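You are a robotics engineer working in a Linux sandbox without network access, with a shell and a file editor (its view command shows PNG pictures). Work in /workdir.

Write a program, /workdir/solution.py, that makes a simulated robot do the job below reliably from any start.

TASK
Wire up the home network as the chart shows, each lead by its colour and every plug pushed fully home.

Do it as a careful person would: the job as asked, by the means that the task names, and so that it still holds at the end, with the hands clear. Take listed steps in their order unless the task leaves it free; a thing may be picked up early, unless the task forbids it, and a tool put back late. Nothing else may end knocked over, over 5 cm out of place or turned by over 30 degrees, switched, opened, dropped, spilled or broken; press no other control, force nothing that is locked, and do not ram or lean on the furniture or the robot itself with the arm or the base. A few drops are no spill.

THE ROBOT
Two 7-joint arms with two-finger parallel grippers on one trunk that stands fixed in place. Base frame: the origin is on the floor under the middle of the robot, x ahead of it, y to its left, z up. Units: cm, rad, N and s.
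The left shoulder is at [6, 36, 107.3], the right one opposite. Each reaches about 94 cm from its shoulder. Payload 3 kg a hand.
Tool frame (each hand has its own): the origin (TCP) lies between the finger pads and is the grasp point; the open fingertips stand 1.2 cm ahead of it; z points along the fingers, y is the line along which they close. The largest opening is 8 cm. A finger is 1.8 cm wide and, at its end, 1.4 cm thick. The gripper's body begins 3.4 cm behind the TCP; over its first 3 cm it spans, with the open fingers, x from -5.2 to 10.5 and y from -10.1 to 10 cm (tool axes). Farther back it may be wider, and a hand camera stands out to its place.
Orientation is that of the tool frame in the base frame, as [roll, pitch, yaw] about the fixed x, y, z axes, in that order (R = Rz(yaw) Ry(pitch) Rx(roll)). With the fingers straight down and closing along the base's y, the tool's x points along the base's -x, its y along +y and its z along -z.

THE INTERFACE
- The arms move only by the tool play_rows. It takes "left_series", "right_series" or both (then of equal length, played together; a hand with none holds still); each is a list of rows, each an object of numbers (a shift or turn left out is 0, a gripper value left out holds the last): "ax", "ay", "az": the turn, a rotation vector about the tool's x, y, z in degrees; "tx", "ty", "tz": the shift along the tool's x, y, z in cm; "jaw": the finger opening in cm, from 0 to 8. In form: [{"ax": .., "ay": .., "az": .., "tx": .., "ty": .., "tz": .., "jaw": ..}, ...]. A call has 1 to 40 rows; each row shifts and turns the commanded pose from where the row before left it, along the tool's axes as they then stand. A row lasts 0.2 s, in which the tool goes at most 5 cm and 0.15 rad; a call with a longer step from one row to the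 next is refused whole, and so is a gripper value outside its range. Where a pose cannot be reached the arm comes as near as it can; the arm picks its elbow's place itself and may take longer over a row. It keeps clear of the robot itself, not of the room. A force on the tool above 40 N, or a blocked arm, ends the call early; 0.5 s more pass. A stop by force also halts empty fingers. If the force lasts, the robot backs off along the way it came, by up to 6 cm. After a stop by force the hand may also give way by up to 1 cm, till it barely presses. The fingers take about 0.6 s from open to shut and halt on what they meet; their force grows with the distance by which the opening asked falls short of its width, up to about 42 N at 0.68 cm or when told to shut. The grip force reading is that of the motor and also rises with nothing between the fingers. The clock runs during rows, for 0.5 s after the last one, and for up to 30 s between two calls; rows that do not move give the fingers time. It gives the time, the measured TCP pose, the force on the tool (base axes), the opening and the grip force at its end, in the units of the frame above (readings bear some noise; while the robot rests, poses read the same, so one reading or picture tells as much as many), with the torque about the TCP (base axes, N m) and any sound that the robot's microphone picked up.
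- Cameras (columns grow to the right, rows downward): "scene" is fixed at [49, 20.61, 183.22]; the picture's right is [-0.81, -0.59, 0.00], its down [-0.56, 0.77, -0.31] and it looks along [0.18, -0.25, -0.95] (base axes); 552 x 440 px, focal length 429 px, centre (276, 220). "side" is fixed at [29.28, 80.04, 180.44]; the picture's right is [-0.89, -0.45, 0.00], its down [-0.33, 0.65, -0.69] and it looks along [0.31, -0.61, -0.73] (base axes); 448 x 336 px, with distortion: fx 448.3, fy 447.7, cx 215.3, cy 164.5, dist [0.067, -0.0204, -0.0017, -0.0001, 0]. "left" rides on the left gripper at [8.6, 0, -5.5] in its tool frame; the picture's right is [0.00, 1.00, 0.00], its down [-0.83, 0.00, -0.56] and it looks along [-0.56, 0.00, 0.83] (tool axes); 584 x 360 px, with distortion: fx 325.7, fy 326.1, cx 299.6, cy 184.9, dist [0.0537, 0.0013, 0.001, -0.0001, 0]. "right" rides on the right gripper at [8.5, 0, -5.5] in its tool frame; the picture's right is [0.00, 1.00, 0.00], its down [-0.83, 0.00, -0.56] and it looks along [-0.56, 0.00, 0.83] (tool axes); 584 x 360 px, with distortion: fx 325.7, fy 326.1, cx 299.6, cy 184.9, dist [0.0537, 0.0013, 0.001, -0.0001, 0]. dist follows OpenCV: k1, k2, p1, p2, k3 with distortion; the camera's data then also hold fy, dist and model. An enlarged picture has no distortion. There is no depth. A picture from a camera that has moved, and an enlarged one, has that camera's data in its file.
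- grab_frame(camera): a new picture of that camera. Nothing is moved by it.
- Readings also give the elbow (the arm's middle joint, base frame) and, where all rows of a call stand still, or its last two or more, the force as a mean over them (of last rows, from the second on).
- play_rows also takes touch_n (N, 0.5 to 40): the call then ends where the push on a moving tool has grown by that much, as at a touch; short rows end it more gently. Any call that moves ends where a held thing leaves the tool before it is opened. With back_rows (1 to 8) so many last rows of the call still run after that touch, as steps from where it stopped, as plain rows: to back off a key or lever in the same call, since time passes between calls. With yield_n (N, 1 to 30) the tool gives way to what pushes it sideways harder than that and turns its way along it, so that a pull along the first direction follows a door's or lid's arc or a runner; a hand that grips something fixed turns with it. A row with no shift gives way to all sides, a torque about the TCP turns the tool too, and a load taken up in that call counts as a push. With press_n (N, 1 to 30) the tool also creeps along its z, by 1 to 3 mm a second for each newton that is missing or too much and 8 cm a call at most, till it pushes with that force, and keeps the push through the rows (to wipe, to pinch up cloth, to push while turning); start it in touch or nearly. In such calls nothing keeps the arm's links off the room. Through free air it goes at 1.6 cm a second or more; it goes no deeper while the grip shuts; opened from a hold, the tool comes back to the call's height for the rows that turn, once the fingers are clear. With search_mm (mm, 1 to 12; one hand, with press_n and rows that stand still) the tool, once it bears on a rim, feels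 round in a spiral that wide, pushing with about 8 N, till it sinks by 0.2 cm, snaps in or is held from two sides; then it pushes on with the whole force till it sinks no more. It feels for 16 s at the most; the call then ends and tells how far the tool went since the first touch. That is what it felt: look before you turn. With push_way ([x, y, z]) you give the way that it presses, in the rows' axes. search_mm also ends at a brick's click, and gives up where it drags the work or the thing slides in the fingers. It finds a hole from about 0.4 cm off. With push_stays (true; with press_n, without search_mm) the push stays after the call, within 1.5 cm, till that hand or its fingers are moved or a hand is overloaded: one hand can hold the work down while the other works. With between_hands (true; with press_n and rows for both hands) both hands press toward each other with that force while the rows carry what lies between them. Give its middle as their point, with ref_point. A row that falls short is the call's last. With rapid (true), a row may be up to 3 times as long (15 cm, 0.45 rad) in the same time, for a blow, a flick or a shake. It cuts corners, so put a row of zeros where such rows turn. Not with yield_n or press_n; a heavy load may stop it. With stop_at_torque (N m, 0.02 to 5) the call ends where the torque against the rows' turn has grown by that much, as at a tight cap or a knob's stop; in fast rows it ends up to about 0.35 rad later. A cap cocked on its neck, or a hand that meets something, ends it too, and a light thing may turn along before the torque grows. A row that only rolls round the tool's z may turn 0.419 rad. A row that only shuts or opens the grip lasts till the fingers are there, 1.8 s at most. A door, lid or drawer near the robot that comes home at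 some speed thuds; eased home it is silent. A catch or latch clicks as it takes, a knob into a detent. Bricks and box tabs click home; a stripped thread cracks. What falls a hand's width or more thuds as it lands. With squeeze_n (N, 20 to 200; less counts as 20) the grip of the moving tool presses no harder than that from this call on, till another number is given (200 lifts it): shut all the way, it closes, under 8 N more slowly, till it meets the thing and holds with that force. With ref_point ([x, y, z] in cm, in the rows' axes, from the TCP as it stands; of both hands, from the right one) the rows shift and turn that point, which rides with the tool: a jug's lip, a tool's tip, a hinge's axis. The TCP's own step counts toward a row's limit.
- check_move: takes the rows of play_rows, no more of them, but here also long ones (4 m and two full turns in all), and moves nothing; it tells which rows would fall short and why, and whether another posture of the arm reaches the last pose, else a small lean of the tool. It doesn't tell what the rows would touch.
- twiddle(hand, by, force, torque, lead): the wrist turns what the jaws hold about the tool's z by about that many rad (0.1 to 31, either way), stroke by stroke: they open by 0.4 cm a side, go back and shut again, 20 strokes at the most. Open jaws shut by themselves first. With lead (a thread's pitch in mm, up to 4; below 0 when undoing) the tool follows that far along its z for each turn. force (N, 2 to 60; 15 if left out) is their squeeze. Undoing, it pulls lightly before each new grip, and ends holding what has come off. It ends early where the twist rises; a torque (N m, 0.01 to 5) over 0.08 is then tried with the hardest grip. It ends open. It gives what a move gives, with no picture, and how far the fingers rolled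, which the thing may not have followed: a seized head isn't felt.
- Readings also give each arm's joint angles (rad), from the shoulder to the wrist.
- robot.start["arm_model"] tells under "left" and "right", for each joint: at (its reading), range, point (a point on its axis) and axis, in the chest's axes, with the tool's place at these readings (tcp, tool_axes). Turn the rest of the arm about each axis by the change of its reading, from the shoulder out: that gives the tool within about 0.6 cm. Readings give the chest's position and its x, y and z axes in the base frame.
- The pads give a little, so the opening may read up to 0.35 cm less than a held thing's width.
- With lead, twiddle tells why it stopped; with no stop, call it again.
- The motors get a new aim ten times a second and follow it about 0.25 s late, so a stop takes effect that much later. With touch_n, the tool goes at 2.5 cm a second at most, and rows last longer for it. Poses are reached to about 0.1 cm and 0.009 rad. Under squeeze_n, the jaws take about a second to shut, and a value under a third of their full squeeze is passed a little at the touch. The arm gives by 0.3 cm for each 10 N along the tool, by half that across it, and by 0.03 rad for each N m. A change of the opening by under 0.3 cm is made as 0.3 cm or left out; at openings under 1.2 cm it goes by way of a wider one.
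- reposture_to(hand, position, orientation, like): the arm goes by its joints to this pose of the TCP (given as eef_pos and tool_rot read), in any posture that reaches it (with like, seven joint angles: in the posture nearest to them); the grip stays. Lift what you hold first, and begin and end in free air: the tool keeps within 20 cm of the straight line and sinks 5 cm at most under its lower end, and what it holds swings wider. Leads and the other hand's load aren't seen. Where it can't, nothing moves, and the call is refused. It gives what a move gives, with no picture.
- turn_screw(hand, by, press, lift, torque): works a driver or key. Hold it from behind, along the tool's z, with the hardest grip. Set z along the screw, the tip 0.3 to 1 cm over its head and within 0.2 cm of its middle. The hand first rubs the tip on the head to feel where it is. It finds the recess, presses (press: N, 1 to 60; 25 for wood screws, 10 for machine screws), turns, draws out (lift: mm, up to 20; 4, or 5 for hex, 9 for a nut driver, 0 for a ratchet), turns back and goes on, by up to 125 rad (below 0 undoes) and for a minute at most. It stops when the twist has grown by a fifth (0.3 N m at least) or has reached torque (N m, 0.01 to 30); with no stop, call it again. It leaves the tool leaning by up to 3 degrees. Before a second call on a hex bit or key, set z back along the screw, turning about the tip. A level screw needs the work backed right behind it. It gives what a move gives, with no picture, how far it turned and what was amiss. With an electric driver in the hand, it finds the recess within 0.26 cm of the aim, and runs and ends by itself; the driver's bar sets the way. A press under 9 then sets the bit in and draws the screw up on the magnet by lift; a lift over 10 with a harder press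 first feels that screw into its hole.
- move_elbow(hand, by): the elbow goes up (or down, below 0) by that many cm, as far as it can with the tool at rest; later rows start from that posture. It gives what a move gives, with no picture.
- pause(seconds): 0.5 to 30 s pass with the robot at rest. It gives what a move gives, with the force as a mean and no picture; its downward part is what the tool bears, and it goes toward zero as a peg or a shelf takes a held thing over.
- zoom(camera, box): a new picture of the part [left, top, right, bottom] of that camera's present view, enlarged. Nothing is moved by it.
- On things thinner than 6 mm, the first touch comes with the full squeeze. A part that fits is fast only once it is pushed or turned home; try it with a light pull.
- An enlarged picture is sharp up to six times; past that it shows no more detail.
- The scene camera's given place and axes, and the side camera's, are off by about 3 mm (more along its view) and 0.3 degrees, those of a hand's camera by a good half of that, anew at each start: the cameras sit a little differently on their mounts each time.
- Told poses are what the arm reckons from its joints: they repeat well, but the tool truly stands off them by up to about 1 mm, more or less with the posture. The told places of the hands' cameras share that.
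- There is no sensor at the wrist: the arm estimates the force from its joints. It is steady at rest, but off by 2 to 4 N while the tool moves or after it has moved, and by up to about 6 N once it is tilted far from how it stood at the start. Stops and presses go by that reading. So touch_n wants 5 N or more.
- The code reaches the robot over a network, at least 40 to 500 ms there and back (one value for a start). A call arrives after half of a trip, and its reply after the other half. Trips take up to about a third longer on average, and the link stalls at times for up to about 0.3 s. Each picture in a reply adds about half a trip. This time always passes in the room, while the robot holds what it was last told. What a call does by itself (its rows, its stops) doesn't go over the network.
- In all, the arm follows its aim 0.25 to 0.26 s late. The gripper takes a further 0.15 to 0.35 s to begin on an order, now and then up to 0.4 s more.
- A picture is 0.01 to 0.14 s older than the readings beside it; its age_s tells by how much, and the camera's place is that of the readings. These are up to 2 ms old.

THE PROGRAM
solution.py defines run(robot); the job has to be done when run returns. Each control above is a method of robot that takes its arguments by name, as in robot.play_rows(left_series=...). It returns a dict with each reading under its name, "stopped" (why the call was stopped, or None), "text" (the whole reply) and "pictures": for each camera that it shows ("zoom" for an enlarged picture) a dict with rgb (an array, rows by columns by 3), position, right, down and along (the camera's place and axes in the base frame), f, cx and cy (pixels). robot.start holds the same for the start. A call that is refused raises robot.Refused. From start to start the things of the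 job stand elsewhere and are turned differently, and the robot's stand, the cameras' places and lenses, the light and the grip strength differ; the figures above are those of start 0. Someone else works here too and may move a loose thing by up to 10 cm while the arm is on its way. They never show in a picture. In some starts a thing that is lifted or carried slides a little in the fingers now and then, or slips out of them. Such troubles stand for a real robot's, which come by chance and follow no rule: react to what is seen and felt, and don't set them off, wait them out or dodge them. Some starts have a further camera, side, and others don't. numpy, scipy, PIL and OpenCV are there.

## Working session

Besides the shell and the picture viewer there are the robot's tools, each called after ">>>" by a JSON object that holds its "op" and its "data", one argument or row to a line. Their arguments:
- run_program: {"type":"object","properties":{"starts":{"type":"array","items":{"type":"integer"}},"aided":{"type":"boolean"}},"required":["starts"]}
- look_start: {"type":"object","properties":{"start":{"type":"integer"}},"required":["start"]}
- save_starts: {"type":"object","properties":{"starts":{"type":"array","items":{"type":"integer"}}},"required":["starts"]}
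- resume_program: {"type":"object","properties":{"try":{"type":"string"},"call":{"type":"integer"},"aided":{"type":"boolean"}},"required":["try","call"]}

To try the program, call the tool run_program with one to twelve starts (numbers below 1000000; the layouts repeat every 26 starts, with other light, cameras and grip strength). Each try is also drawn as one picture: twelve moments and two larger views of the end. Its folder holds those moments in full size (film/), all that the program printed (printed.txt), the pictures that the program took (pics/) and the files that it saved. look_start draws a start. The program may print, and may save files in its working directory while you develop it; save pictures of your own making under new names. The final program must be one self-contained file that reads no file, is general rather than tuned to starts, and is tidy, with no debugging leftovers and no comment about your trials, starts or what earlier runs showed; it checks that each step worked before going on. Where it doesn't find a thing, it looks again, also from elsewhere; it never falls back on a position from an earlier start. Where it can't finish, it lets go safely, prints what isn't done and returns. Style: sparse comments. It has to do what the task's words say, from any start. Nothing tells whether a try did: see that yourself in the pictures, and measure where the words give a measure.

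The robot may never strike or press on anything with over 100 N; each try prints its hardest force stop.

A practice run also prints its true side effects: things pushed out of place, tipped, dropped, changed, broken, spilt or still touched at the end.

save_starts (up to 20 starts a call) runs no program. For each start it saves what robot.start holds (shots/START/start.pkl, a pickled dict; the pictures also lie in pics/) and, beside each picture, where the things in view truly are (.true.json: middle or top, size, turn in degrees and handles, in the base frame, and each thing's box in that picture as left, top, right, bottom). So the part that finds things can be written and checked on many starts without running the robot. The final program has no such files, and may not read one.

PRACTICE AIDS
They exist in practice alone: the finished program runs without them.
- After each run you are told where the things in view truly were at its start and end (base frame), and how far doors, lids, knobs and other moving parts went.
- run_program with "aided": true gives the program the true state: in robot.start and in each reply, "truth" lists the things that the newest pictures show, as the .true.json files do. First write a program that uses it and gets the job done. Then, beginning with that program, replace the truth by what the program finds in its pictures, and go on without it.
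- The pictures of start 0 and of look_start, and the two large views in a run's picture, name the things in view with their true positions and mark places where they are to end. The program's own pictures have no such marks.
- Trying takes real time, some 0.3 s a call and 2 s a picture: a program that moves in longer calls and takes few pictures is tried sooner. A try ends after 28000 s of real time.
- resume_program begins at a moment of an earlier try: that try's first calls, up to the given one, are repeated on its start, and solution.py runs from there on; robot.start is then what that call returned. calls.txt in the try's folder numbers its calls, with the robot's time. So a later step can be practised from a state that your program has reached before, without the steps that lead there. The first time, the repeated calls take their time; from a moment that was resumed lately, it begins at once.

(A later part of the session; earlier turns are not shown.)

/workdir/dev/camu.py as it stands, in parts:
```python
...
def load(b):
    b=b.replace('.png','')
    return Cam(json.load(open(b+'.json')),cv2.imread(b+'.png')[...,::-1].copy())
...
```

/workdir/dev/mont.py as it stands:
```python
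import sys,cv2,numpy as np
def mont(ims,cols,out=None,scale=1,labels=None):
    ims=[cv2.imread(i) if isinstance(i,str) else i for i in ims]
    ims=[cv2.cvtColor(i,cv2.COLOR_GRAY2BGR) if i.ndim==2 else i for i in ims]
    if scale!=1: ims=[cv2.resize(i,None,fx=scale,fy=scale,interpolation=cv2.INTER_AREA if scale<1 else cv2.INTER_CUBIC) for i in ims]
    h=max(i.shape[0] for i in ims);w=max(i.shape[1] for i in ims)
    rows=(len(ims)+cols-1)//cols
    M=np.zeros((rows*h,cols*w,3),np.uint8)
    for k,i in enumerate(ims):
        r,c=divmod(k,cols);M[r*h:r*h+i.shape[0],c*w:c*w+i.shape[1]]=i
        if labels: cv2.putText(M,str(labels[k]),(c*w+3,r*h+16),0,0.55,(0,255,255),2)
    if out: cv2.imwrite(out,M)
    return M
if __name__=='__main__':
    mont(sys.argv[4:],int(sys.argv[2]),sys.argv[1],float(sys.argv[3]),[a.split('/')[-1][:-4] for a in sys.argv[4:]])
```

```bash
cd /workdir; cat parts/60_job.py dev/dbg.py dev/lib.py dev/build.py dev/smoke.py
```

```text
# Camera stations: ahead of a middle, to either side of it, height, tilt.
SURVEY = ((-8, 27, 25, 8), (-8, 38, 15, 18), (-8, 15, 15, 18))
CHART_STATIONS = ((-25, 15, 40, 32), (-18, 20, 34, 36), (-30, 15, 45, 28))
OVERVIEW = ((-22, 15, 26, -5), (-28, 26, 26, 4), (-14, 36, 28, -14))
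MOST_STEPS = 60


class Job:
    def __init__(self, robot):
        self.rig = Rig(robot)
        self.bench = None
        self.chart = None
        self.seated = set()
        self.setbacks = dict.fromkeys(COLOURS, 0)
        self.misses = []

    def survey(self):
        """Finds the ports and makes the row frame the world."""
        rig = self.rig
        ahead, level = lead_area([View(picture, Frame()) for picture in rig.robot.start['pictures'].values()])
        views = []
        for shift in (0, -8, 6):
            views += rig.look_from(np.array([ahead + shift, 0, level]), SURVEY)
            ports = find_ports(views, level)
            if ports is not None:
                break
        else:
            raise Stuck('the ports were not found')
        rig.world, ports, rig.eyes = calibrate(views, ports)
        middle = (ports[0] + ports[-1]) / 2 * Y
        chart_views = rig.look_from(middle, CHART_STATIONS[:1])
        views = rig.look_from(middle, OVERVIEW)
        self.bench = Bench(ports, views)
        self.chart = self.agreed_chart(chart_views)
        return views

    def agreed_chart(self, views):
        charts = []
        for station in CHART_STATIONS[1:] + (None,):
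            charts += filter(None, (read_chart(view, self.bench) for view in views))
            for chart in charts:
                if charts.count(chart) > 1:
                    return chart
            views = self.rig.look_from(self.bench.middle, [station]) if station else []
        raise Stuck('the chart could not be read')

    def scene(self, views):
        return Scene(views, self.bench, self.chart, self.seated)

    def open_ports(self, colour):
        return [i for i, c in enumerate(self.chart) if c == colour and i not in self.seated]

    def free_ends(self, scene, colour):
        """Each loose plug of a lead with its port; the plug is None where it doesn't show."""
        ports, plugs = self.open_ports(colour), sorted(scene.plugs(colour), key=lambda plug: -plug.middle[1])
        if len(plugs) == 1 and len(ports) == 2 and plugs[0].middle[1] < scene.cords[colour][:, 1].mean():
            ports.reverse()
        return list(zip(plugs + [None], ports))

    def choose(self, scene):
        """The cheapest next grip. Leads near the devices go first, since plugged leads would cover them."""
        planner = Planner(self.rig, scene, self.misses)
        waits = {c: 2.5 * self.setbacks[c] - scene.cords[c][:, 0].mean() - 9 * len(scene.anchors(c))
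                 for c in COLOURS if self.open_ports(c) and len(scene.cords[c])}
        best, least = None, np.inf
        for colour in sorted(waits, key=waits.get):
            for plug, port in self.free_ends(scene, colour) if waits[colour] < least else []:
                grip = self.best_grip(planner, colour, plug, port)
                travel = abs(plug.middle[1] - self.bench.ports[port, 1]) if plug else 40
                if grip and waits[colour] + 0.3 * (grip.cost + 0.1 * travel) < least:
                    best, least = grip, waits[colour] + 0.3 * (grip.cost + 0.1 * travel)
        return best

    def best_grip(self, planner, colour, plug, port, strand=None):
        """The cheapest grip on that end of a lead which the arm can get to."""
        grips = planner.body_grips(plug, port) if plug and strand is None else []
        if not any(grip.direct and grip.cost < DETOUR for grip in grips):
            grips += planner.pinches(colour, strand or planner.scene.strand(colour, plug), plug, port)
        for grip in grips:
            grip.cost += 0 if grip.direct else self.setbacks[colour]
        for grip in sorted(grips, key=lambda grip: grip.cost):
            if np.isfinite(grip.cost) and self.rig.passable(grip.hand, self.route(planner, grip)):
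                return grip
        return None

    def route(self, planner, grip):
        path = [changed(grip.pose, z=14, tilt=0), changed(grip.pose, z=8), grip.pose]
        if grip.direct:
            seat = planner.seat_pose(grip.port, hand_frame(grip.pose).inverse() @ grip.plug.pose)
            path += [changed(grip.pose, z=9, tilt=10), changed(seat, x=-7, z=9, tilt=10), seat]
        return path

    def parked(self, hand):
        return np.r_[self.bench.middle[0] - 28, self.rig.shoulder(hand)[1] + 12 * SIDES[hand], 30, 0, 0, 0]

    def close_up(self, grip):
        """Two pictures from just above the grip; the hand stays over it."""
        rig, hand = self.rig, grip.hand
        aside = along(grip.pose[3] + 90)
        aside *= 7 * np.sign(aside @ (rig.shoulder(hand) - grip.pose[:3]))
        first = changed(grip.pose + np.r_[aside, 0, 0, 0], z=14, tilt=0)
        paths = {h: [first if h == hand else self.parked(h)] for h in HANDS}
        for h in HANDS:
            if rig.pose(h)[2] < 13:
                paths[h].insert(0, changed(rig.pose(h), z=14, tilt=0))
        rig.move(paths, jaws={hand: 8})
        views = [rig.look(hand)]
        rig.move({hand: [changed(grip.pose, z=14, tilt=0), changed(grip.pose, z=grip.pose[2] + 7)]})
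        return self.scene(views + [rig.look(hand)])

    def confirm(self, grip, overview):
        """Looks closely and plans the grip anew, since the lead may have been moved."""
        for _ in range(3):
            near = self.close_up(grip)
            planner, earlier = Planner(self.rig, near, self.misses), grip
            if grip.strand:
                grip = self.best_grip(planner, grip.colour, grip.plug, grip.port, near.refreshed(grip.colour, grip.strand))
            else:
                plugs = sorted(near.plugs(grip.colour), key=lambda plug: np.linalg.norm(plug.middle - earlier.plug.middle))
                found = plugs and np.linalg.norm(plugs[0].middle - grip.plug.middle) < 6
                grip = self.best_grip(planner, grip.colour, plugs[0], grip.port) if found else None
            if grip is None:
                return None
            if grip.hand == earlier.hand and np.linalg.norm((grip.pose - earlier.pose)[:2]) < 4.5:
                return grip
        return None

    def take(self, grip, planner):
        """Closes the fingers on the lead and tells whether they hold it."""
        rig, hand, pose = self.rig, grip.hand, grip.pose
        above = changed(pose, z=pose[2] + 7)
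        path = [above] if abs(rig.pose(hand)[3] - pose[3]) < 20 else planner.passage(rig.pose(hand), above, above[2], hand_points(8))
        if not rig.move({hand: path + [changed(pose, z=pose[2] + 2.2)]}, 3.0, {hand: grip.opening}):
            return False
        on_table = pose[2] < tip_drop(pose[4]) + 0.3
        if rig.move({hand: [changed(pose, z=pose[2] + 0.4 * on_table)]}, 0.5, touch_n=8) and on_table:
            rig.move({hand: [changed(pose, z=tip_drop(pose[4]) - 0.6)]}, 0.12, touch_n=6)
        if rig.pose(hand)[2] > pose[2] + (0.6 if grip.strand is None else 0.45):
            return False
        if rig.reading['stopped']:
            rig.move({hand: [changed(pose, z=rig.pose(hand)[2] + (0.04 if grip.strand else TIP_GAP))]})
        rig.set_jaw(hand, 0)
        return self.holds(grip)

    def holds(self, grip):
        width = self.rig.width(grip.hand)
        return 0.1 < width < 1.5 if grip.strand else abs(width + 0.1 - grip.plug.shape.width) < 0.2

    def let_go(self, hand):
        """Opens the fingers a little and lifts them clear."""
        rig = self.rig
        rig.set_jaw(hand, min(max(rig.width(hand) + 1.2, 2.2), 8))
        pose = rig.pose(hand)
        clear = pose + np.r_[-1.0 * along(pose[3]), 0, 0, 0]
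        rig.move({hand: [changed(clear, z=pose[2] + 3), changed(clear, z=max(pose[2] + 3, 11)), changed(clear, z=max(pose[2] + 3, 15), tilt=0)]}, 2.5)

    def lay_down(self, grip, planner):
        rig, hand = self.rig, grip.hand
        start, goal = rig.pose(hand), planner.resting_pose(grip)
        balls = planner.scene.clutter(c for c in COLOURS if c != grip.colour)
        on_the_way = cKDTree(np.linspace(start[:2], goal[:2], 20)).query(balls[:, :2])[0] < 4
        height = max(tip_drop(start[4]) + (balls[on_the_way, 2] + 1.3).max(initial=1.5), start[2] + 0.5, goal[2])
        rig.move({hand: planner.passage(start, goal, height, hand_points(1.5))}, 1.8)

    def plug_in(self, grip, planner):
        """Carries the plug to its port and pushes it home."""
        rig, hand = self.rig, grip.hand
        tool = rig.frame(hand)
        way = unit(tool.axes.T @ grip.plug.pose.axes[:, 0] * (1, 0, 1))
        held = Frame(tool.into(grip.plug.pose.origin) * (1, 0, 1), np.c_[way, Y, np.cross(way, Y)])
        seat = planner.seat_pose(grip.port, held)
        nose = grip.plug.shape.nose
        load = np.concatenate([hand_points(1.5), held.out(shell([((-3, -0.7, -0.6), (nose, 0.7, 0.6))], 1.5))])
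        before = changed(seat, x=seat[0] - nose - 2.5)
        rig.look(hand)
        if not rig.move({hand: planner.passage(rig.pose(hand), before, 8.0, load)}, 2.5) or not self.holds(grip):
            return False
        rig.look(hand)
        for search in (4, 8):
            rig.move({hand: [changed(seat, x=seat[0] - nose - 0.5)]}, 0.8)
            way = rig.frame(hand).axes.T @ X
            rig.play({hand: [{}] * 5}, press_n=25, search_mm=search, push_way=way.tolist())
            if 'snap' in str(rig.reading.get('heard')) and rig.pose(hand)[0] > seat[0] - 0.5:
                rig.look(hand)
                return True
            rig.look(hand)
            rig.move({hand: [changed(rig.pose(hand), x=before[0]), before]}, 1.0)
            rig.look(hand)
        return False

    def step(self, scene):
        grip = self.choose(scene)
        if grip is None:
            raise Stuck('no way was found to take hold of the remaining leads')
        colour = grip.colour
        self.setbacks[colour] += 1
        grip = self.confirm(grip, scene)
        if grip is None:
            return
        planner = Planner(self.rig, scene, self.misses)
        if not self.take(grip, planner):
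            self.misses.append(grip.pose)
        elif grip.direct and self.plug_in(grip, planner):
            self.seated.add(grip.port)
            self.setbacks[colour] = 0
        elif self.rig.width(grip.hand) > 0.1:
            self.lay_down(grip, planner)
        self.let_go(grip.hand)

    def overview(self):
        rig = self.rig
        rig.move({hand: [changed(rig.pose(hand), z=max(rig.pose(hand)[2], 22), tilt=0)] for hand in HANDS}, jaws=dict.fromkeys(HANDS, 8))
        return rig.look_from(self.bench.middle, OVERVIEW)

    def carry_out(self):
        views = self.survey()
        for _ in range(MOST_STEPS):
            if len(self.seated) == len(PORT_KINDS):
                return
            self.step(self.scene(views))
            views = self.overview()


def run(robot):
    job = Job(robot)
    try:
        job.carry_out()
    except Stuck as trouble:
        print('Not done:', trouble)
import pickle, time, traceback
np.set_printoptions(precision=2, suppress=True, linewidth=250)
_S = dict(n=0, truth={}, t0=time.time(), steps=[], scenes=[])
_log = open('log.txt', 'w')
def log(*a): print(*a, file=_log, flush=True)
def _dump(): pickle.dump({k: _S[k] for k in _S if k in ('scenes', 'looks', 'cal')}, open('dbg.pkl', 'wb'))
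_S['looks'] = {}
def _fr(f): return (f.origin, f.axes)
class _Robot:
    def __init__(s, r): s.r = r; s.start = r.start; s.Refused = r.Refused
    def __getattr__(s, name):
        def f(**k):
            _S['n'] += 1
            out = getattr(s.r, name)(**k)
            _S['last'] = out
            return out
        return f
def _truth(rig):
    o = []
    for t in _S['last'].get('truth') or []:
        if 'plug' in t['name']:
            o.append((t['name'].split()[0], rig.world.into(t['centre']), wrap(t['yaw'] + 90), t['tilt'], np.array(t['foot_top_z']) - rig.world.origin[2]))
    return o
def _wrap(cls, name, after=None, before=None):
    old = getattr(cls, name)
    def new(self, *a, **k):
        if before: before(self, *a, **k)
        r = old(self, *a, **k)
        if after: after(self, r, *a, **k)
        return r
    setattr(cls, name, new)
def _play(rig, r, series, **o):
    L = rig.reading
    if len(series) == 1 or not r:
        for h in series:
            log('   #%d t%.0f' % (_S['n'], L['time_s']), h[0], len(series[h]), rig.pose(h), 'w', L[h + '_width'], 'F', np.array(L[h + '_contact_force']).round(0), {k: v for k, v in o.items() if k != 'push_way'} or '', (L['stopped'] or '')[:160], 'SHORT' * ('out of reach' in L['text']), L.get('heard') or '',
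                ('q', np.array(L[h + '_joint angles']).round(1)) if not r and 'touch_n' not in o else '')
    if 'search_mm' in o: log('      TEXT', [l for l in L['text'].splitlines() if 'touch' in l or 'search' in l or 'felt' in l])
_wrap(Rig, 'play', _play)
def _look(rig, v, hand):
    v.n = _S['n']; v.truth = _truth(rig)
    _S['looks'][v.n] = dict(hand=hand, tool=_fr(rig.frame(hand)), width=rig.width(hand), truth=v.truth, raw=_S['last'].get('truth'))
    if rig.width(hand) < 2:
        T = [t for t in v.truth if np.linalg.norm(t[1] - rig.frame(hand).origin) < 5]
        log('   #%d inhand' % v.n, [(t[0], t[1], t[1] - rig.frame(hand).origin, t[2], t[3]) for t in T])
_wrap(Rig, 'look', _look)
_wrap(Rig, 'passable', lambda rig, r, hand, path: r or log('   impassable', hand, path[2], _S['last']['text'][:200].replace('\n', ' ')))
def _scene(job, sc, views):
    _S['cal'] = dict(row=_fr(job.rig.world), places=job.bench.ports, eyes={h: _fr(e) for h, e in job.rig.eyes.items()}, table=job.bench.table, chart=job.chart, shoulders=job.rig.shoulders)
    _S['scenes'].append(dict(views=[v.n for v in views], seated=set(job.seated), setbacks=dict(job.setbacks), misses=list(job.misses)))
    T = {(t[0], tuple(t[1].round(0))): t for v in views for t in v.truth}
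    o = []
    for c in COLOURS:
        for p in sc.plugs(c):
            m = p.point((p.shape.nose - p.shape.body - BOOT) / 2)
            t = min([t for t in T.values() if t[0] == c], key=lambda t: np.linalg.norm(t[1] - m), default=None)
            e = (m - t[1]) @ turn(UP, t[2]) if t else np.zeros(3)
            eh, ep = (wrap(p.heading - t[2]), abs(p.pitch) - abs(90 - t[3])) if t else (0, 0)
            bad = np.abs(e).max() > (0.5 if len(views) > 2 else 0.25) or abs(eh) > 8 or abs(ep) > 7
            o.append('%s(%.0f,%.0f,%.1f h%.0f p%.0f m%.2f%s)' % (c[:3], *p.middle, p.heading, p.pitch, p.misfit, ' ERR %.1f,%.1f,%.1f,%.0f,%.0f' % (*e, eh, ep) if bad else ''))
    missing = [(t[0], t[1].round(0)) for t in T.values() if len(views) > 2 and not any(np.linalg.norm(p.middle - t[1]) < 2 for p in sc.plugs(t[0]) + sc.anchors(t[0]))]
    log('SCENE' if len(views) > 2 else '  near', len(_S['scenes']) - 1, '#%d' % views[0].n, 'r%.0f' % (time.time() - _S['t0']), sorted(job.seated), ' '.join(o), ('MISSING', missing) if missing else '')
    _dump()
_wrap(Job, 'scene', _scene)
def _g(g): return g and '%s %s port%d %s cost%.1f %s open%.1f behind%.1f flip%d' % (g.colour, 'direct' if g.direct else 'pinch' if g.strand else 'body', g.port, g.hand, g.cost, g.pose[:5].round(1), g.opening, g.behind, g.turned)
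_wrap(Job, 'choose', lambda j, r, *a: log('  CHOOSE', _g(r)))
_wrap(Job, 'confirm', lambda j, r, *a: (log('  CONFIRM', _g(r)), _S['steps'].append(' %s%s' % (r.colour[:3], r.port if r.direct else '~') if r else ' ?')))
_wrap(Job, 'take', lambda j, r, *a: (log('  TAKE', r), r or _S['steps'].append('!take')))
_wrap(Job, 'plug_in', lambda j, r, *a: (log('  PLUGIN', r), r or _S['steps'].append('!plug')))
_wrap(Planner, 'resting_pose', lambda j, r, *a: log('  REST', r))
_run = run
def run(robot):
    try:
        _run(_Robot(robot))
    except Exception:
        log(traceback.format_exc()); print(traceback.format_exc()[-500:])
    _dump()
    print(''.join(_S['steps']), 'real %.0f' % (time.time() - _S['t0']))
import glob, json, os, sys, pickle
sys.path.insert(0, '/workdir/dev')
from mont import mont
exec(''.join(open(f).read() for f in sorted(glob.glob('/workdir/parts/*.py'))))
np.set_printoptions(precision=2, suppress=True, linewidth=200)
def pic(f):
    d = json.load(open(f[:-4]+'.json')); d['rgb'] = cv2.imread(f)[..., ::-1].copy(); return d
PAL = dict(red=(0,0,255), yellow=(0,220,255), green=(0,200,0), blue=(255,80,0), black=(0,0,0))
def maskim(v):
    o = np.full(v.rgb.shape, 255, np.uint8); o[v.plain] = 215
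    for c, m in v.masks.items(): o[m] = PAL[c]
    o[v.blind] = (255,150,255)
    return o
def truth_of(s):
    T={}
    for f in glob.glob(f'/workdir/shots/{s}/pics/*.true.json'):
        for t in json.load(open(f))['things']:
            if 'plug' in t['name']: T[tuple(t['centre'])]=t
    return list(T.values())
def mapim(leads, plugs, devices, edge, k=10):
    im=np.full((50*k,140*k,3),235,np.uint8)
    P=lambda p:(int((35-p[1])*k),int((14-p[0])*k))
    for lo,hi in devices: cv2.rectangle(im,P(lo),P(hi),(150,150,150),-1)
    cv2.line(im,P((edge,35)),P((edge,-105)),(120,120,120),1)
    for c,(pts,r) in leads.items():
        for p,q in zip(pts,r): cv2.circle(im,P(p),max(1,int(q*k)),PAL[c],-1 if p[2]<1.2 else 1)
    for p in plugs:
        cv2.arrowedLine(im,P(p.middle),P(p.point(3)),(255,0,255),1,tipLength=.2)
    return im
KIND=dict(red='power',black='power',yellow='lan',green='lan',blue='lan')
CAM_AXES=np.array([[0,1,0],[-.829,0,-.559],[-.559,0,.829]]).T
def load_view(f, W, eyes, opening=8):
    v=View(pic(f),W); v.hand='left' if 'left' in os.path.basename(f) else 'right'
    tool=v.pose@Frame((8.55,0,-5.5),Rotation.from_matrix(CAM_AXES).as_matrix()).inverse()
    v.tool=tool; v.pose=v.pose@eyes[v.hand]; v.mark_fingers(tool,opening); return v
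def load_cal(d):
    c=pickle.load(open(d+'/cal.pkl','rb')); return Frame(*c['row']),c['places'],{h:Frame(*e) for h,e in c['eyes'].items()}
import glob, sys
parts = sorted(glob.glob('/workdir/parts/*.py'))
src = ''.join(open(f).read() for f in parts)
for extra in sys.argv[1:]:
    src += '\n\n' + open(extra).read()
open('/workdir/solution.py', 'w').write(src)
compile(src, 'solution.py', 'exec')
print(len(src.splitlines()), 'lines')
import os; os.chdir('/tmp')
import sys; sys.path.insert(0,'/workdir/dev')
from lib import *
exec(open('/workdir/dev/dbg.py').read())
class Mock:
    class Refused(Exception): pass
    def __init__(s,n):
        s.start=pickle.load(open(f'/workdir/shots/{n}/start.pkl','rb')); s.F={h:Frame(s.start[h+'_eef_pos'],Rotation.from_euler('xyz',s.start[h+'_tool_rot']).as_matrix()) for h in HANDS}
        s.w=dict(left=8,right=8); s.pics=sorted(glob.glob(f'/workdir/data/008_start{n}/*.png'))[-14:]; s.i=0; s.hold=1.4
    def play_rows(s,**k):
        for h in HANDS:
            rows=k.get(h+'_series',[]); assert len(rows)<=40
            for r in rows:
                t=[r.get(x,0) for x in('tx','ty','tz')]; a=np.radians([r.get(x,0) for x in('ax','ay','az')]); assert np.linalg.norm(t)<=5 and np.linalg.norm(a)<=.15,(t,a)
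                s.F[h]=s.F[h]@Frame(t,Rotation.from_rotvec(a).as_matrix())
                if 'jaw' in r: assert 0<=r['jaw']<=8; s.w[h]=max(r['jaw'],s.hold)
        json.dumps(k)
        o=dict(s.start,stopped=None,text='')
        for h in HANDS: o[h+'_eef_pos']=s.F[h].origin.tolist(); o[h+'_tool_rot']=Rotation.from_matrix(s.F[h].axes).as_euler('xyz').tolist(); o[h+'_width']=s.w[h]
        return o
    def pause(s,**k): return s.play_rows()
    def reposture_to(s,**k): json.dumps(k); return s.play_rows()
    def check_move(s,**k): json.dumps(k); return dict(text='every row is in reach')
    def grab_frame(s,camera):
        f=s.pics[s.i] if s.i<14 else s.pics[8+(s.i-14)%6]; s.i+=1; return dict(pictures={camera:pic(f)})
m=Mock(7); J=Job(_Robot(m)); rc=read_chart; read_chart=lambda v,b:(v.blind.fill(0),rc(v,b))[1]
views=J.survey(); sc=J.scene(views); P=Planner(J.rig,sc,[]); g0=J.choose(sc)
J.close_up(g0); cu=Job.close_up; Job.close_up=lambda j,g:sc
for c in ('red','green'):
    for plug,port in J.free_ends(sc,c)+[(None,J.open_ports(c)[0])]:
        g=J.best_grip(P,c,plug,port); g=J.confirm(g,sc)
        if not g: continue
        m.hold=.27 if g.strand else g.plug.shape.width-.1; J.take(g,P)
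        if g.direct: J.plug_in(g,P)
        J.lay_down(g,P); J.let_go(g.hand)
J.seated={0,1}; J.step(J.scene(J.overview()))
print('smoke ok',''.join(_S['steps']))
```

```bash
cd /workdir; grep -E "SCENE|CHOOSE|CONFIRM|TAKE|PLUGIN|REST|impass|Trace|Error" data/010_start7/log.txt | cut -c1-330 | tail -70
```

```text
SCENE 12 #185 r469 [5, 9] red(-11,-16,0.5 h54 p1 m0.02) red(-3,-43,0.5 h-30 p2 m0.04) yel(-14,-12,0.5 h65 p1 m0.03) gre(-16,-50,0.6 h70 p3 m0.05) blu(-9,-76,0.6 h-55 p0 m0.03) blu(-13,-43,0.7 h62 p1 m0.03) bla(-14,8,0.5 h77 p1 m0.02) bla(-23,-29,0.6 h-103 p1 m0.04) 
   impassable left [-14.66 -12.32   1.52  64.56  15.54   0.  ] left hand would fall short: row 5 (row 5: joint 1, 7 at its end (1 is at the shoulder); short by 3.2 cm and 0.017 rad; another posture of the arm reaches the last pose)
   impassable right [-14.66 -12.32   1.61  64.56  30.54   0.  ] right hand would fall short: row 3, 4 (row 3: the arm is stretched; short by 4.8 cm and 0.087 rad; another posture of the arm reaches the last pose)
  CHOOSE green pinch port7 right cost8.0 [-17.9 -55.6   1.3  61.3   5. ] open1.6 behind3.0 flip0
  CONFIRM green pinch port7 right cost8.8 [-17.6 -55.2   1.3  62.5   5. ] open1.6 behind2.4 flip0
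  TAKE True
  REST [-17.   -55.17   1.87  24.63   5.     0.  ]
SCENE 14 #212 r524 [5, 9] red(-11,-16,0.6 h55 p2 m0.02) red(-3,-43,0.5 h-30 p1 m0.03) yel(-14,-12,0.7 h66 p2 m0.02) gre(-13,-52,0.6 h60 p2 m0.04) blu(-10,-76,0.6 h-57 p2 m0.03) blu(-13,-43,0.6 h67 p3 m0.04) bla(-14,8,0.6 h77 p-0 m0.02) bla(-23,-29,0.6 h-103 p1 m0.03) 
   impassable left [-14.75 -12.36   1.53  65.62  16.86   0.  ] left hand would fall short: row 5 (row 5: joint 1, 7 at its end (1 is at the shoulder); short by 5.5 cm and 0.017 rad; another posture of the arm reaches the last pose)
   impassable right [-14.75 -12.36   1.61  65.62  31.     0.  ] right hand would fall short: row 3 (row 3: the arm is stretched; short by 4.5 cm and 0.07 rad; another posture of the arm reaches the last pose)
  CHOOSE yellow body port3 left cost6.7 [-14.7 -12.4   1.5  65.6  11.9] open3.1 behind0.0 flip0
  CONFIRM yellow direct port3 left cost1.4 [-14.6 -12.1   1.5  64.6  12.9] open3.1 behind0.0 flip0
  TAKE True
  PLUGIN True
SCENE 16 #245 r601 [3, 5, 9] red(-11,-16,0.5 h54 p0 m0.02) red(-3,-43,0.5 h-30 p2 m0.03) gre(-13,-52,0.6 h60 p2 m0.04) blu(-10,-76,0.6 h-57 p3 m0.03) blu(-13,-43,0.6 h67 p2 m0.04) bla(-14,8,0.4 h77 p0 m0.02) bla(-23,-29,0.5 h-103 p0 m0.04) 
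  CHOOSE green direct port7 right cost1.4 [-13.6 -52.6   1.5  59.9  11.6] open3.1 behind0.0 flip0
  CONFIRM green direct port7 right cost1.4 [-13.4 -52.4   1.5  60.   11.8] open3.1 behind0.0 flip0
  TAKE True
  PLUGIN True
SCENE 18 #274 r686 [3, 5, 7, 9] red(-11,-16,0.5 h53 p-0 m0.02) red(-3,-43,0.5 h-31 p3 m0.04) blu(-9,-76,0.6 h-79 p2 m0.02) blu(-13,-41,0.7 h70 p1 m0.04) bla(-14,8,0.4 h77 p1 m0.02) bla(-23,-29,0.6 h-103 p0 m0.04) 
  CHOOSE blue direct port6 right cost2.7 [-13.2 -41.7   1.5  70.4  16.2] open3.1 behind0.0 flip0
  CONFIRM blue pinch port6 right cost6.9 [-14.7 -45.7   1.3  63.4   5. ] open1.6 behind3.0 flip0
  TAKE True
  REST [-17.   -45.73   1.87  24.66   5.     0.  ]
SCENE 20 #299 r742 [3, 5, 7, 9] red(-11,-16,0.6 h54 p-0 m0.02) red(-3,-43,0.5 h-30 p2 m0.04) blu(-9,-75,0.6 h-80 p1 m0.03) blu(-12,-41,0.6 h55 p0 m0.03) bla(-14,8,0.5 h77 p1 m0.03) bla(-23,-29,0.6 h-103 p1 m0.04) 
   impassable left [ -7.63 -40.     1.47 -26.33  25.     0.  ] left hand would fall short: row 2, 3 (row 2: joint 1 at its end (1 is at the shoulder); short by 4.4 cm and 0.052 rad; another posture of the arm reaches the last pose)
  CHOOSE red direct port0 left cost2.2 [-12.  -16.8   1.6  53.7  24.6] open2.8 behind0.0 flip0
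   impassable left [-11.9  -16.68   1.6   53.78  28.     0.  ] left hand would fall short: row 2, 3, 4 (row 2: joint 1, 7 at its end (1 is at the shoulder); short by 1.0 cm and 0.087 rad; another posture of the arm reaches the last pose)
   impassable left [-11.9  -16.68   1.6   53.78  28.     0.  ] left hand would fall short: row 2, 3 (row 2: joint 1, 7 at its end (1 is at the shoulder); short by 1.0 cm and 0.087 rad; another posture of the arm reaches the last pose)
   impassable right [-11.9  -16.68   1.6   53.78  28.     0.  ] right hand would fall short: row 3, 4, 5 (row 3: the arm would meet the other arm; short by 19.8 cm and 0.244 rad; no clear posture reaches the last pose from here; it does with the tool turned by [0.
  CONFIRM None
SCENE 22 #321 r767 [3, 5, 7, 9] red(-11,-16,0.6 h54 p1 m0.02) red(-3,-43,0.5 h-30 p2 m0.04) blu(-9,-75,0.6 h-80 p1 m0.03) blu(-12,-41,0.6 h55 p1 m0.03) bla(-14,8,0.4 h77 p1 m0.02) bla(-23,-29,0.6 h-103 p-1 m0.04) 
  CHOOSE blue direct port6 right cost2.3 [-12.1 -41.9   1.6  55.   25.7] open3.1 behind0.0 flip0
  CONFIRM blue direct port6 right cost2.3 [-12.  -41.8   1.6  55.7  28.1] open3.1 behind0.0 flip0
  TAKE True
  PLUGIN True
SCENE 24 #352 r852 [3, 5, 6, 7, 9] red(-11,-16,0.5 h54 p1 m0.03) red(-3,-43,0.5 h-30 p4 m0.04) blu(-11,-70,0.6 h-79 p1 m0.03) bla(-14,8,0.5 h77 p1 m0.02) bla(-23,-29,0.6 h-103 p0 m0.03) 
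  CHOOSE blue pinch port8 right cost9.5 [-13.7 -61.7   1.3 -62.3   5. ] open1.6 behind6.3 flip0
  CONFIRM blue pinch port8 right cost10.4 [-13.6 -62.    1.3 -63.6   5. ] open1.6 behind5.9 flip0
  TAKE True
  REST [-17.   -54.47   2.57 -27.55   5.     0.  ]
SCENE 26 #376 r910 [3, 5, 6, 7, 9] red(-11,-16,0.5 h53 p-0 m0.02) red(-3,-43,0.5 h-30 p2 m0.03) blu(-12,-61,0.7 h-55 p-2 m0.02) bla(-14,8,0.5 h77 p1 m0.03) bla(-23,-29,0.6 h-103 p1 m0.04) 
  CHOOSE blue direct port8 right cost2.8 [-12.5 -59.6   1.6 -55.1  28.2] open3.1 behind0.0 flip0
  CONFIRM blue direct port8 right cost2.9 [-12.7 -59.6   1.6 -55.1  29.6] open3.1 behind0.0 flip0
  TAKE True
  PLUGIN True
SCENE 28 #406 r985 [3, 5, 6, 7, 8, 9] red(-11,-16,0.5 h54 p1 m0.02) red(-3,-43,0.6 h-30 p2 m0.04) bla(-14,8,0.4 h77 p0 m0.02) bla(-23,-29,0.5 h-103 p1 m0.04) 
  CHOOSE red direct port0 left cost2.2 [-12.  -16.8   1.6  54.1  26.2] open2.8 behind0.0 flip0
  CONFIRM red direct port0 left cost2.2 [-11.9 -16.7   1.6  53.3  26.5] open2.8 behind0.0 flip0
  TAKE True
  PLUGIN True
SCENE 30 #437 r1070 [0, 3, 5, 6, 7, 8, 9] red(-20,-24,0.5 h-86 p0 m0.04) bla(-14,8,0.4 h77 p0 m0.02) bla(-23,-29,0.6 h-102 p0 m0.03) 
  CHOOSE red pinch port2 left cost6.6 [-20.7 -15.7   1.3 -83.9   5. ] open1.6 behind5.7 flip0
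  CONFIRM red pinch port2 left cost7.6 [-20.9 -15.8   1.3 -84.6   5. ] open1.6 behind5.7 flip0
  TAKE True
  REST [-19.   -12.79   1.87 -30.06   5.     0.  ]
SCENE 32 #461 r1123 [0, 3, 5, 6, 7, 8, 9] red(-13,-18,0.6 h-51 p-0 m0.03) bla(-14,8,0.5 h77 p1 m0.02) bla(-23,-29,0.6 h-103 p1 m0.03) 
  CHOOSE red direct port2 left cost1.4 [-13.7 -17.6   1.5 -50.6  14.9] open2.8 behind0.0 flip0
  CONFIRM red direct port2 left cost1.4 [-13.8 -17.6   1.5 -50.4  15.1] open2.8 behind0.0 flip0
  TAKE True
  PLUGIN True
SCENE 34 #490 r1195 [0, 2, 3, 5, 6, 7, 8, 9] bla(-14,8,0.4 h77 p1 m0.02) bla(-23,-29,0.6 h-103 p0 m0.03) 
  CHOOSE black direct port4 left cost1.4 [ -22.6  -28.3    1.5 -102.9   10.3] open2.8 behind0.0 flip0
  CONFIRM black direct port4 left cost1.5 [ -22.9  -28.1    1.5 -102.8    9.9] open2.8 behind0.0 flip0
  TAKE True
  PLUGIN True
SCENE 36 #521 r1271 [0, 2, 3, 4, 5, 6, 7, 8, 9] bla(-17,-0,0.5 h96 p1 m0.03) 
   impassable left [-17.12  -1.22   1.47  95.98  10.71   0.  ] left hand would fall short: row 5, 6, 7 (row 5: joint 1, 3, 7 at its end (1 is at the shoulder); short by 1.0 cm and 0.035 rad; another posture of the arm reaches the last pose)
   impassable left [-17.12  -1.22   1.47  95.98  10.71   0.  ] left hand would fall short: row 5, 6 (row 5: joint 1, 3, 7 at its end (1 is at the shoulder); short by 1.0 cm and 0.035 rad; another posture of the arm reaches the last pose)
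  CHOOSE None
```

View /workdir/start0/pics/000_scene.png

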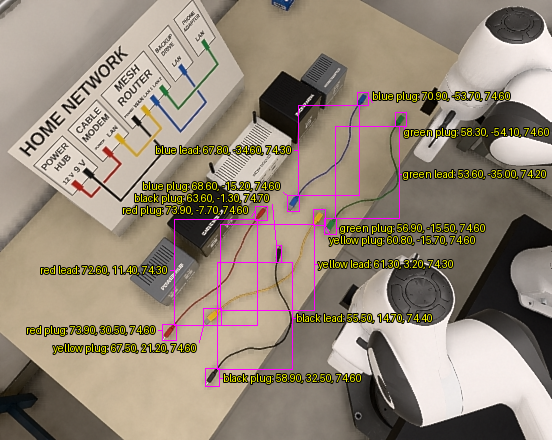

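```bash
cd /workdir; python3 - <<'E'
import pickle, numpy as np
np.set_printoptions(precision=2, suppress=True, linewidth=200)
for n in (0,7):
    s=pickle.load(open(f'shots/{n}/start.pkl','rb'))
    for h in ('left','right'):
        m=s['arm_model'][h]
        print(n,h,{k:np.array(v) for k,v in m.items() if k in ('at','range')})
print(np.array(m['point']),np.array(m['axis']),m['tcp'],m['tool_axes'])
E
cat dev/kin.py; grep -n "'q'" data/010_start7/log.txt | cut -c1-250 | head; grep -c . data/010_start7/log.txt; cat runs/010_start7/calls.txt | tail -12 | cut -c1-300
```

```text
0 left {'at': array([ 0.56, -0.3 ,  0.14,  2.31,  0.05,  1.12,  0.68]), 'range': array([[-2.86,  2.86],
       [-1.73,  1.73],
       [-2.86,  2.86],
       [ 0.1 ,  3.04],
       [-2.86,  2.86],
       [-0.58,  3.12],
       [-3.65,  2.08]])}
0 right {'at': array([-0.  , -0.4 ,  0.07,  2.44,  0.03,  1.1 ,  0.05]), 'range': array([[-2.86,  2.86],
       [-1.73,  1.73],
       [-2.86,  2.86],
       [ 0.1 ,  3.04],
       [-2.86,  2.86],
       [-0.58,  3.12],
       [-3.65,  2.08]])}
7 left {'at': array([ 0.13, -0.14,  0.11,  2.11,  0.02,  1.18,  0.23]), 'range': array([[-2.86,  2.86],
       [-1.73,  1.73],
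       [-2.86,  2.86],
       [ 0.1 ,  3.04],
       [-2.86,  2.86],
       [-0.58,  3.12],
       [-3.65,  2.08]])}
7 right {'at': array([ 0.24, -0.04,  0.13,  2.04,  0.01,  1.14,  0.36]), 'range': array([[-2.86,  2.86],
       [-1.73,  1.73],
       [-2.86,  2.86],
       [ 0.1 ,  3.04],
       [-2.86,  2.86],
       [-0.58,  3.12],
       [-3.65,  2.08]])}
[[  6.   -36.     0.  ]
 [  6.   -36.     0.  ]
 [  4.9  -36.27  31.58]
 [ 12.59 -33.31  31.87]
 [ 48.37 -19.62  23.22]
 [ 48.37 -19.62  23.22]
 [ 56.59 -16.49  12.52]] [[ 0.    0.    1.  ]
 [-0.24  0.97  0.  ]
 [-0.04 -0.01  1.  ]
 [-0.36  0.93 -0.  ]
 [ 0.85  0.32 -0.42]
 [-0.36  0.93  0.  ]
 [-0.   -0.   -1.  ]] [56.59, -16.49, 2.52] [[-1.0, -0.0001, 0.0003], [-0.0001, 1.0, -0.0001], [-0.0003, -0.0001, -1.0]]
import numpy as np
from scipy.spatial.transform import Rotation as Rot
def rodr(a, q):
    K = np.array([[0, -a[2], a[1]], [a[2], 0, -a[0]], [-a[1], a[0], 0]])
    return np.eye(3) + np.sin(q)*K + (1-np.cos(q))*K@K
class Kin:
    def __init__(s, start, h):
        m = start['arm_model'][h]; C = np.array(start['chest axes']).T; c = np.array(start['chest position'])
        s.q0 = np.array(m['at']); s.lim = np.array(m['range'])
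        s.P = np.array(m['point'])@C.T + c; s.A = np.array(m['axis'])@C.T; s.A /= np.linalg.norm(s.A, axis=1)[:, None]
        s.t = C@m['tcp'] + c; s.R = Rot.from_matrix(C@np.array(m['tool_axes']).T).as_matrix()
    def fk(s, q):
        R = np.eye(3); t = np.zeros(3); P = []; A = []
        for p, a, d in zip(s.P, s.A, q - s.q0):
            P.append(R@p+t); A.append(R@a)
            Ri = rodr(a, d); t = t + R@(p-Ri@p); R = R@Ri
        return R@s.t+t, R@s.R, np.array(P), np.array(A)
    def jac(s, q):
        p, R, P, A = s.fk(q)
        return p, R, np.vstack([np.cross(A, p-P).T/30, A.T])
    def ik(s, p1, R1, q, n=60, fix3=None):
        q = np.array(q, float)
        if fix3 is not None: q[2] = fix3
        for i in range(n):
            p, R, J = s.jac(q)
            e = np.r_[(p1-p)/30, Rot.from_matrix(R1@R.T).as_rotvec()]
            if np.linalg.norm(e) < 1e-4: break
            if fix3 is not None: J[:, 2] = 0
            d = J.T@np.linalg.solve(J@J.T+1e-3*np.eye(6), e)
            q = np.clip(q + d*min(1, .3/np.abs(d).max()), s.lim[:, 0], s.lim[:, 1])
        return q, np.linalg.norm(e)
33:   #67 t93 l 5 [ -2.18 -36.08   5.13  -0.03  13.46   0.32] w 1.43 F [-3.  1. -2.] {'press_n': 25, 'search_mm': 4} stopped in row 5 (left hand): it sank and bears again, or is held from two sides; the commanded pose is now the measured one  snap ('
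91:   #155 t214 r 5 [ -1.91 -71.57   5.03   0.09   8.42   0.09] w 1.43 F [-3.  1.  0.] {'press_n': 25, 'search_mm': 4} stopped in row 5 (right hand): it sank and bears again, or is held from two sides; the commanded pose is now the measured one  snap
147:   #239 t326 l 5 [ -2.12 -21.9    5.31   0.55  13.29   0.44] w 1.4 F [-0.  0. -2.] {'press_n': 25, 'search_mm': 4} stopped in row 5 (left hand): it sank and bears again, or is held from two sides; the commanded pose is now the measured one  snap 
168:   #268 t370 r 5 [ -2.39 -46.34   5.17  -0.26   8.31  -0.02] w 1.43 F [-3.  1.  0.] {'press_n': 25, 'search_mm': 4} stopped in row 5 (right hand): it sank and bears again, or is held from two sides; the commanded pose is now the measured one  sna
214:   #346 t469 r 5 [ -2.23 -41.17   5.26  -0.03  23.2    0.02] w 1.4 F [-4. -0. -2.] {'press_n': 25, 'search_mm': 4} stopped in row 5 (right hand): it sank and bears again, or is held from two sides; the commanded pose is now the measured one  snap
251:   #400 t546 r 5 [ -2.65 -57.55   5.11  -0.03  28.19  -0.21] w 1.4 F [-3.  0. -0.] {'press_n': 25, 'search_mm': 4} stopped in row 5 (right hand): it sank and bears again, or is held from two sides; the commanded pose is now the measured one  snap
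273:   #431 t592 l 5 [-2.26  0.15  5.18 -0.55 27.9   0.72] w 1.12 F [-3.  1. -2.] {'press_n': 25, 'search_mm': 4} stopped in row 5 (left hand): it sank and bears again, or is held from two sides; the commanded pose is now the measured one  snap ('q',
309:   #484 t668 l 5 [ -2.23 -15.49   5.25   0.38  12.78   0.32] w 1.12 F [-2. -1.  1.] {'press_n': 25, 'search_mm': 4} stopped in row 5 (left hand): it sank and bears again, or is held from two sides; the commanded pose is now the measured one  snap
331:   #515 t712 l 5 [ -2.28 -30.9    5.09   0.38   8.71   1.01] w 1.12 F [-3. -1. -1.] {'press_n': 25, 'search_mm': 4} stopped in row 5 (left hand): it sank and bears again, or is held from two sides; the commanded pose is now the measured one  snap
337:   #519 t718 l 3 [ -3.16 -30.83  18.9    0.67  -0.11   0.78] w 8.01 F [-0.  1. -0.]   SHORT  ('q', array([ 2.9, -1.4, -1.6,  1.2, -1.4,  1.6,  0.9]))
342
519 717.6 s play_rows
520 720.5 s play_rows
521 720.6 s grab_frame
522 721.0 s grab_frame
523 723.0 s play_rows
524 723.2 s grab_frame
525 723.6 s grab_frame
526 725.6 s play_rows
527 725.8 s grab_frame
528 726.2 s grab_frame
529 727.3 s check_move
530 727.5 s check_move
```

```bash
cd /workdir; for s in 0 7 2 21; do echo "== $s"; grep -E "'q'" data/010_start$s/log.txt | sed -E "s/^ +(#[0-9]+) t[0-9]+ (.) [0-9]+ (\[[^]]*\]).*array\((\[.*\])\).*/\1 \2 \3 \4/"; done; sed -n 325,342p data/010_start7/log.txt | cut -c1-200
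```

```text
== 0
#39 l [-2.23  0.02  5.04 -0.11 -1.38  0.09] [ 0.4,  0.9, -0.3,  1.5,  0.3,  0.8,  0. ]
#120 l [ -2.22 -15.6    5.19   0.41  16.1    0.32] [ 0.8,  1. , -0.5,  1.5,  0.5,  0.5,  0.2]
#176 r [ -2.07 -36.21   5.09   0.3   12.89  -0.09] [ 0.6,  0.9, -0.4,  1.6,  0.4,  0.5,  0.1]
#208 l [ -2.19 -22.03   5.26   0.59  13.98  -0.09] [ 0.8,  1.1, -0.4,  1.3,  0.3,  0.7,  0.4]
#238 r [ -2.26 -41.38   5.1   -0.11   8.82   0.09] [ 0.7,  0.9, -0.5,  1.6,  0.6,  0.6, -0.1]
#292 r [ -2.47 -57.74   5.29   0.19  27.79  -0.32] [ 2.1, -1.5, -1.9,  1.8, -2. ,  0.9,  0.9]
#324 l [-2.13 -5.6   5.31  0.01 11.4   0.72] [ 0.4,  0.8, -0.1,  1.6,  0. ,  0.5,  0.3]
#404 l [ -2.25 -31.04   5.32   0.47  28.13   1.07] [ 1. ,  1.2, -0.6,  1.1,  0.3,  0.5,  0.6]
#407 l [ -3.17 -31.07  14.28   0.36   4.98   1.07] [ 0.7,  1.3, -0.4,  0.5,  0.4,  1.3,  0.5]
#408 l [ -3.35 -30.97  15.17   0.59   4.53   1.24] [ 0.7,  1.3, -0.4,  0.5,  0.3,  1.4,  0.5]
#408 r [-27.94 -70.28  30.06   0.07   0.11  -0.09] [ 1.3, -1.2, -1.2,  2.3, -1.1,  1.6,  0.5]
#435 r [ -2.07 -71.76   5.08   0.01   7.68  -0.21] [ 2.2, -1.1, -2.3,  1.6, -1.1,  0.8,  0.3]
#465 r [ -3.13 -46.64   5.12   0.59   7.91   0.32] [ 2.5, -1.1, -2.2,  1.6, -1.2,  0.9,  0.8]
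#470 r [ -3.13 -46.57   5.09  -0.51   9.74  -0.21] [ 2.5, -1.1, -2.2,  1.6, -1.2,  0.9,  0.8]
#504 r [ -2.27 -46.57   5.13   0.01   9.51   0.32] [ 2.5, -1.2, -2.2,  1.6, -1.2,  0.9,  0.8]
== 7
#67 l [ -2.18 -36.08   5.13  -0.03  13.46   0.32] [ 1. ,  1.2, -0.7,  1.2,  0.7,  0.8,  0.2]
#155 r [ -1.91 -71.57   5.03   0.09   8.42   0.09] [ 0.1,  0.8, -0.1,  1.7,  0.1,  0.5, -0. ]
#239 l [ -2.12 -21.9    5.31   0.55  13.29   0.44] [ 2.7, -1.2, -2.2,  1.5, -1.3,  0.9,  1. ]
#268 r [ -2.39 -46.34   5.17  -0.26   8.31  -0.02] [ 0.5,  0.9, -0.1,  1.4,  0.1,  0.7,  0.4]
#346 r [ -2.23 -41.17   5.26  -0.03  23.2    0.02] [ 0.8,  1. , -0.4,  1.5,  0.3,  0.4,  0.3]
#400 r [ -2.65 -57.55   5.11  -0.03  28.19  -0.21] [ 0.5,  0.8, -0.3,  1.8,  0.4,  0. , -0. ]
#431 l [-2.26  0.15  5.18 -0.55 27.9   0.72] [ 2.1, -1.4, -1.9,  1.8, -1.9,  0.8,  0.9]
#484 l [ -2.23 -15.49   5.25   0.38  12.78   0.32] [ 2.5, -1.4, -1.9,  1.6, -1.6,  1.1,  0.9]
#515 l [ -2.28 -30.9    5.09   0.38   8.71   1.01] [ 2.9, -1.4, -1.9,  1.3, -1.5,  1.2,  1. ]
#519 l [ -3.16 -30.83  18.9    0.67  -0.11   0.78] [ 2.9, -1.4, -1.6,  1.2, -1.4,  1.6,  0.9]
#519 r [-28.09 -85.11  30.09   0.02  -0.11  -0.09] [ 0.5, -0.3, -0.7,  2.4, -0.2,  1. , -0.1]
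== 2
#46 l [-2.13  0.08  5.07  0.   13.52  0.21] [ 0.1,  0.8, -0.1,  1.8,  0.1,  0.4, -0. ]
#151 l [ -2.1  -15.53   5.39   0.18  17.3    0.49] [ 0.6,  0.9, -0.4,  1.7,  0.4,  0.4,  0.1]
== 21
#65 l [-2.21  0.14  5.1  -0.02  7.79  0.21] [ 0.1,  0.8, -0.2,  1.7,  0.2,  0.5, -0.2]
  TAKE True
   #510 inhand [('black', array([-23.17, -28.83,   0.57]), array([-0.2 , -0.74, -0.89]), -103.0, 90)]
   #511 t703 l 13 [-14.28 -29.58   8.08 -51.43   9.91  -0.21] w 1.12 F [-2. -0.  0.]     
   #512 t706 l 13 [ -5.68 -30.97   5.1    0.04   9.8   -0.21] w 1.12 F [-0.  0. -1.]     
   #513 inhand [('black', array([ -4.86, -30.91,   4.17]), array([ 0.82,  0.06, -0.93]), 0.0, 90)]
   #514 t708 l 4 [ -3.63 -31.11   4.99  -0.03  10.2    0.32] w 1.12 F [-2. -1.  0.]     
   #515 t712 l 5 [ -2.28 -30.9    5.09   0.38   8.71   1.01] w 1.12 F [-3. -1. -1.] {'press_n': 25, 'search_mm': 4} stopped in row 5 (left hand): it sank and bears again, or is held from two sides; th
      TEXT ['the left tool went since the first touch: [0.91, 0.18, 0.14]']
   #516 inhand [('black', array([ -1.46, -30.8 ,   4.17]), array([ 0.82,  0.1 , -0.92]), 0.0, 89)]
  PLUGIN True
   #517 t713 l 1 [ -2.28 -30.9    5.09   0.38   8.71   1.01] w 2.31 F [-1. -1. -1.]     
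   #518 t716 l 9 [ -3.22 -30.83  14.97   0.26   0.23   1.01] w 2.31 F [0. 1. 0.]     
   #519 t718 l 3 [ -3.16 -30.83  18.9    0.67  -0.11   0.78] w 8.01 F [-0.  1. -0.]   SHORT  ('q', array([ 2.9, -1.4, -1.6,  1.2, -1.4,  1.6,  0.9]))
   #519 t718 r 3 [-28.09 -85.11  30.09   0.02  -0.11  -0.09] w 7.98 F [1. 1. 0.]   SHORT  ('q', array([ 0.5, -0.3, -0.7,  2.4, -0.2,  1. , -0.1]))
SCENE 36 #521 r1271 [0, 2, 3, 4, 5, 6, 7, 8, 9] bla(-17,-0,0.5 h96 p1 m0.03) 
   impassable left [-17.12  -1.22   1.47  95.98  10.71   0.  ] left hand would fall short: row 5, 6, 7 (row 5: joint 1, 3, 7 at its end (1 is at the shoulder); short by 1.0 cm and 0.035 rad; another p
   impassable left [-17.12  -1.22   1.47  95.98  10.71   0.  ] left hand would fall short: row 5, 6 (row 5: joint 1, 3, 7 at its end (1 is at the shoulder); short by 1.0 cm and 0.035 rad; another post
  CHOOSE None
```

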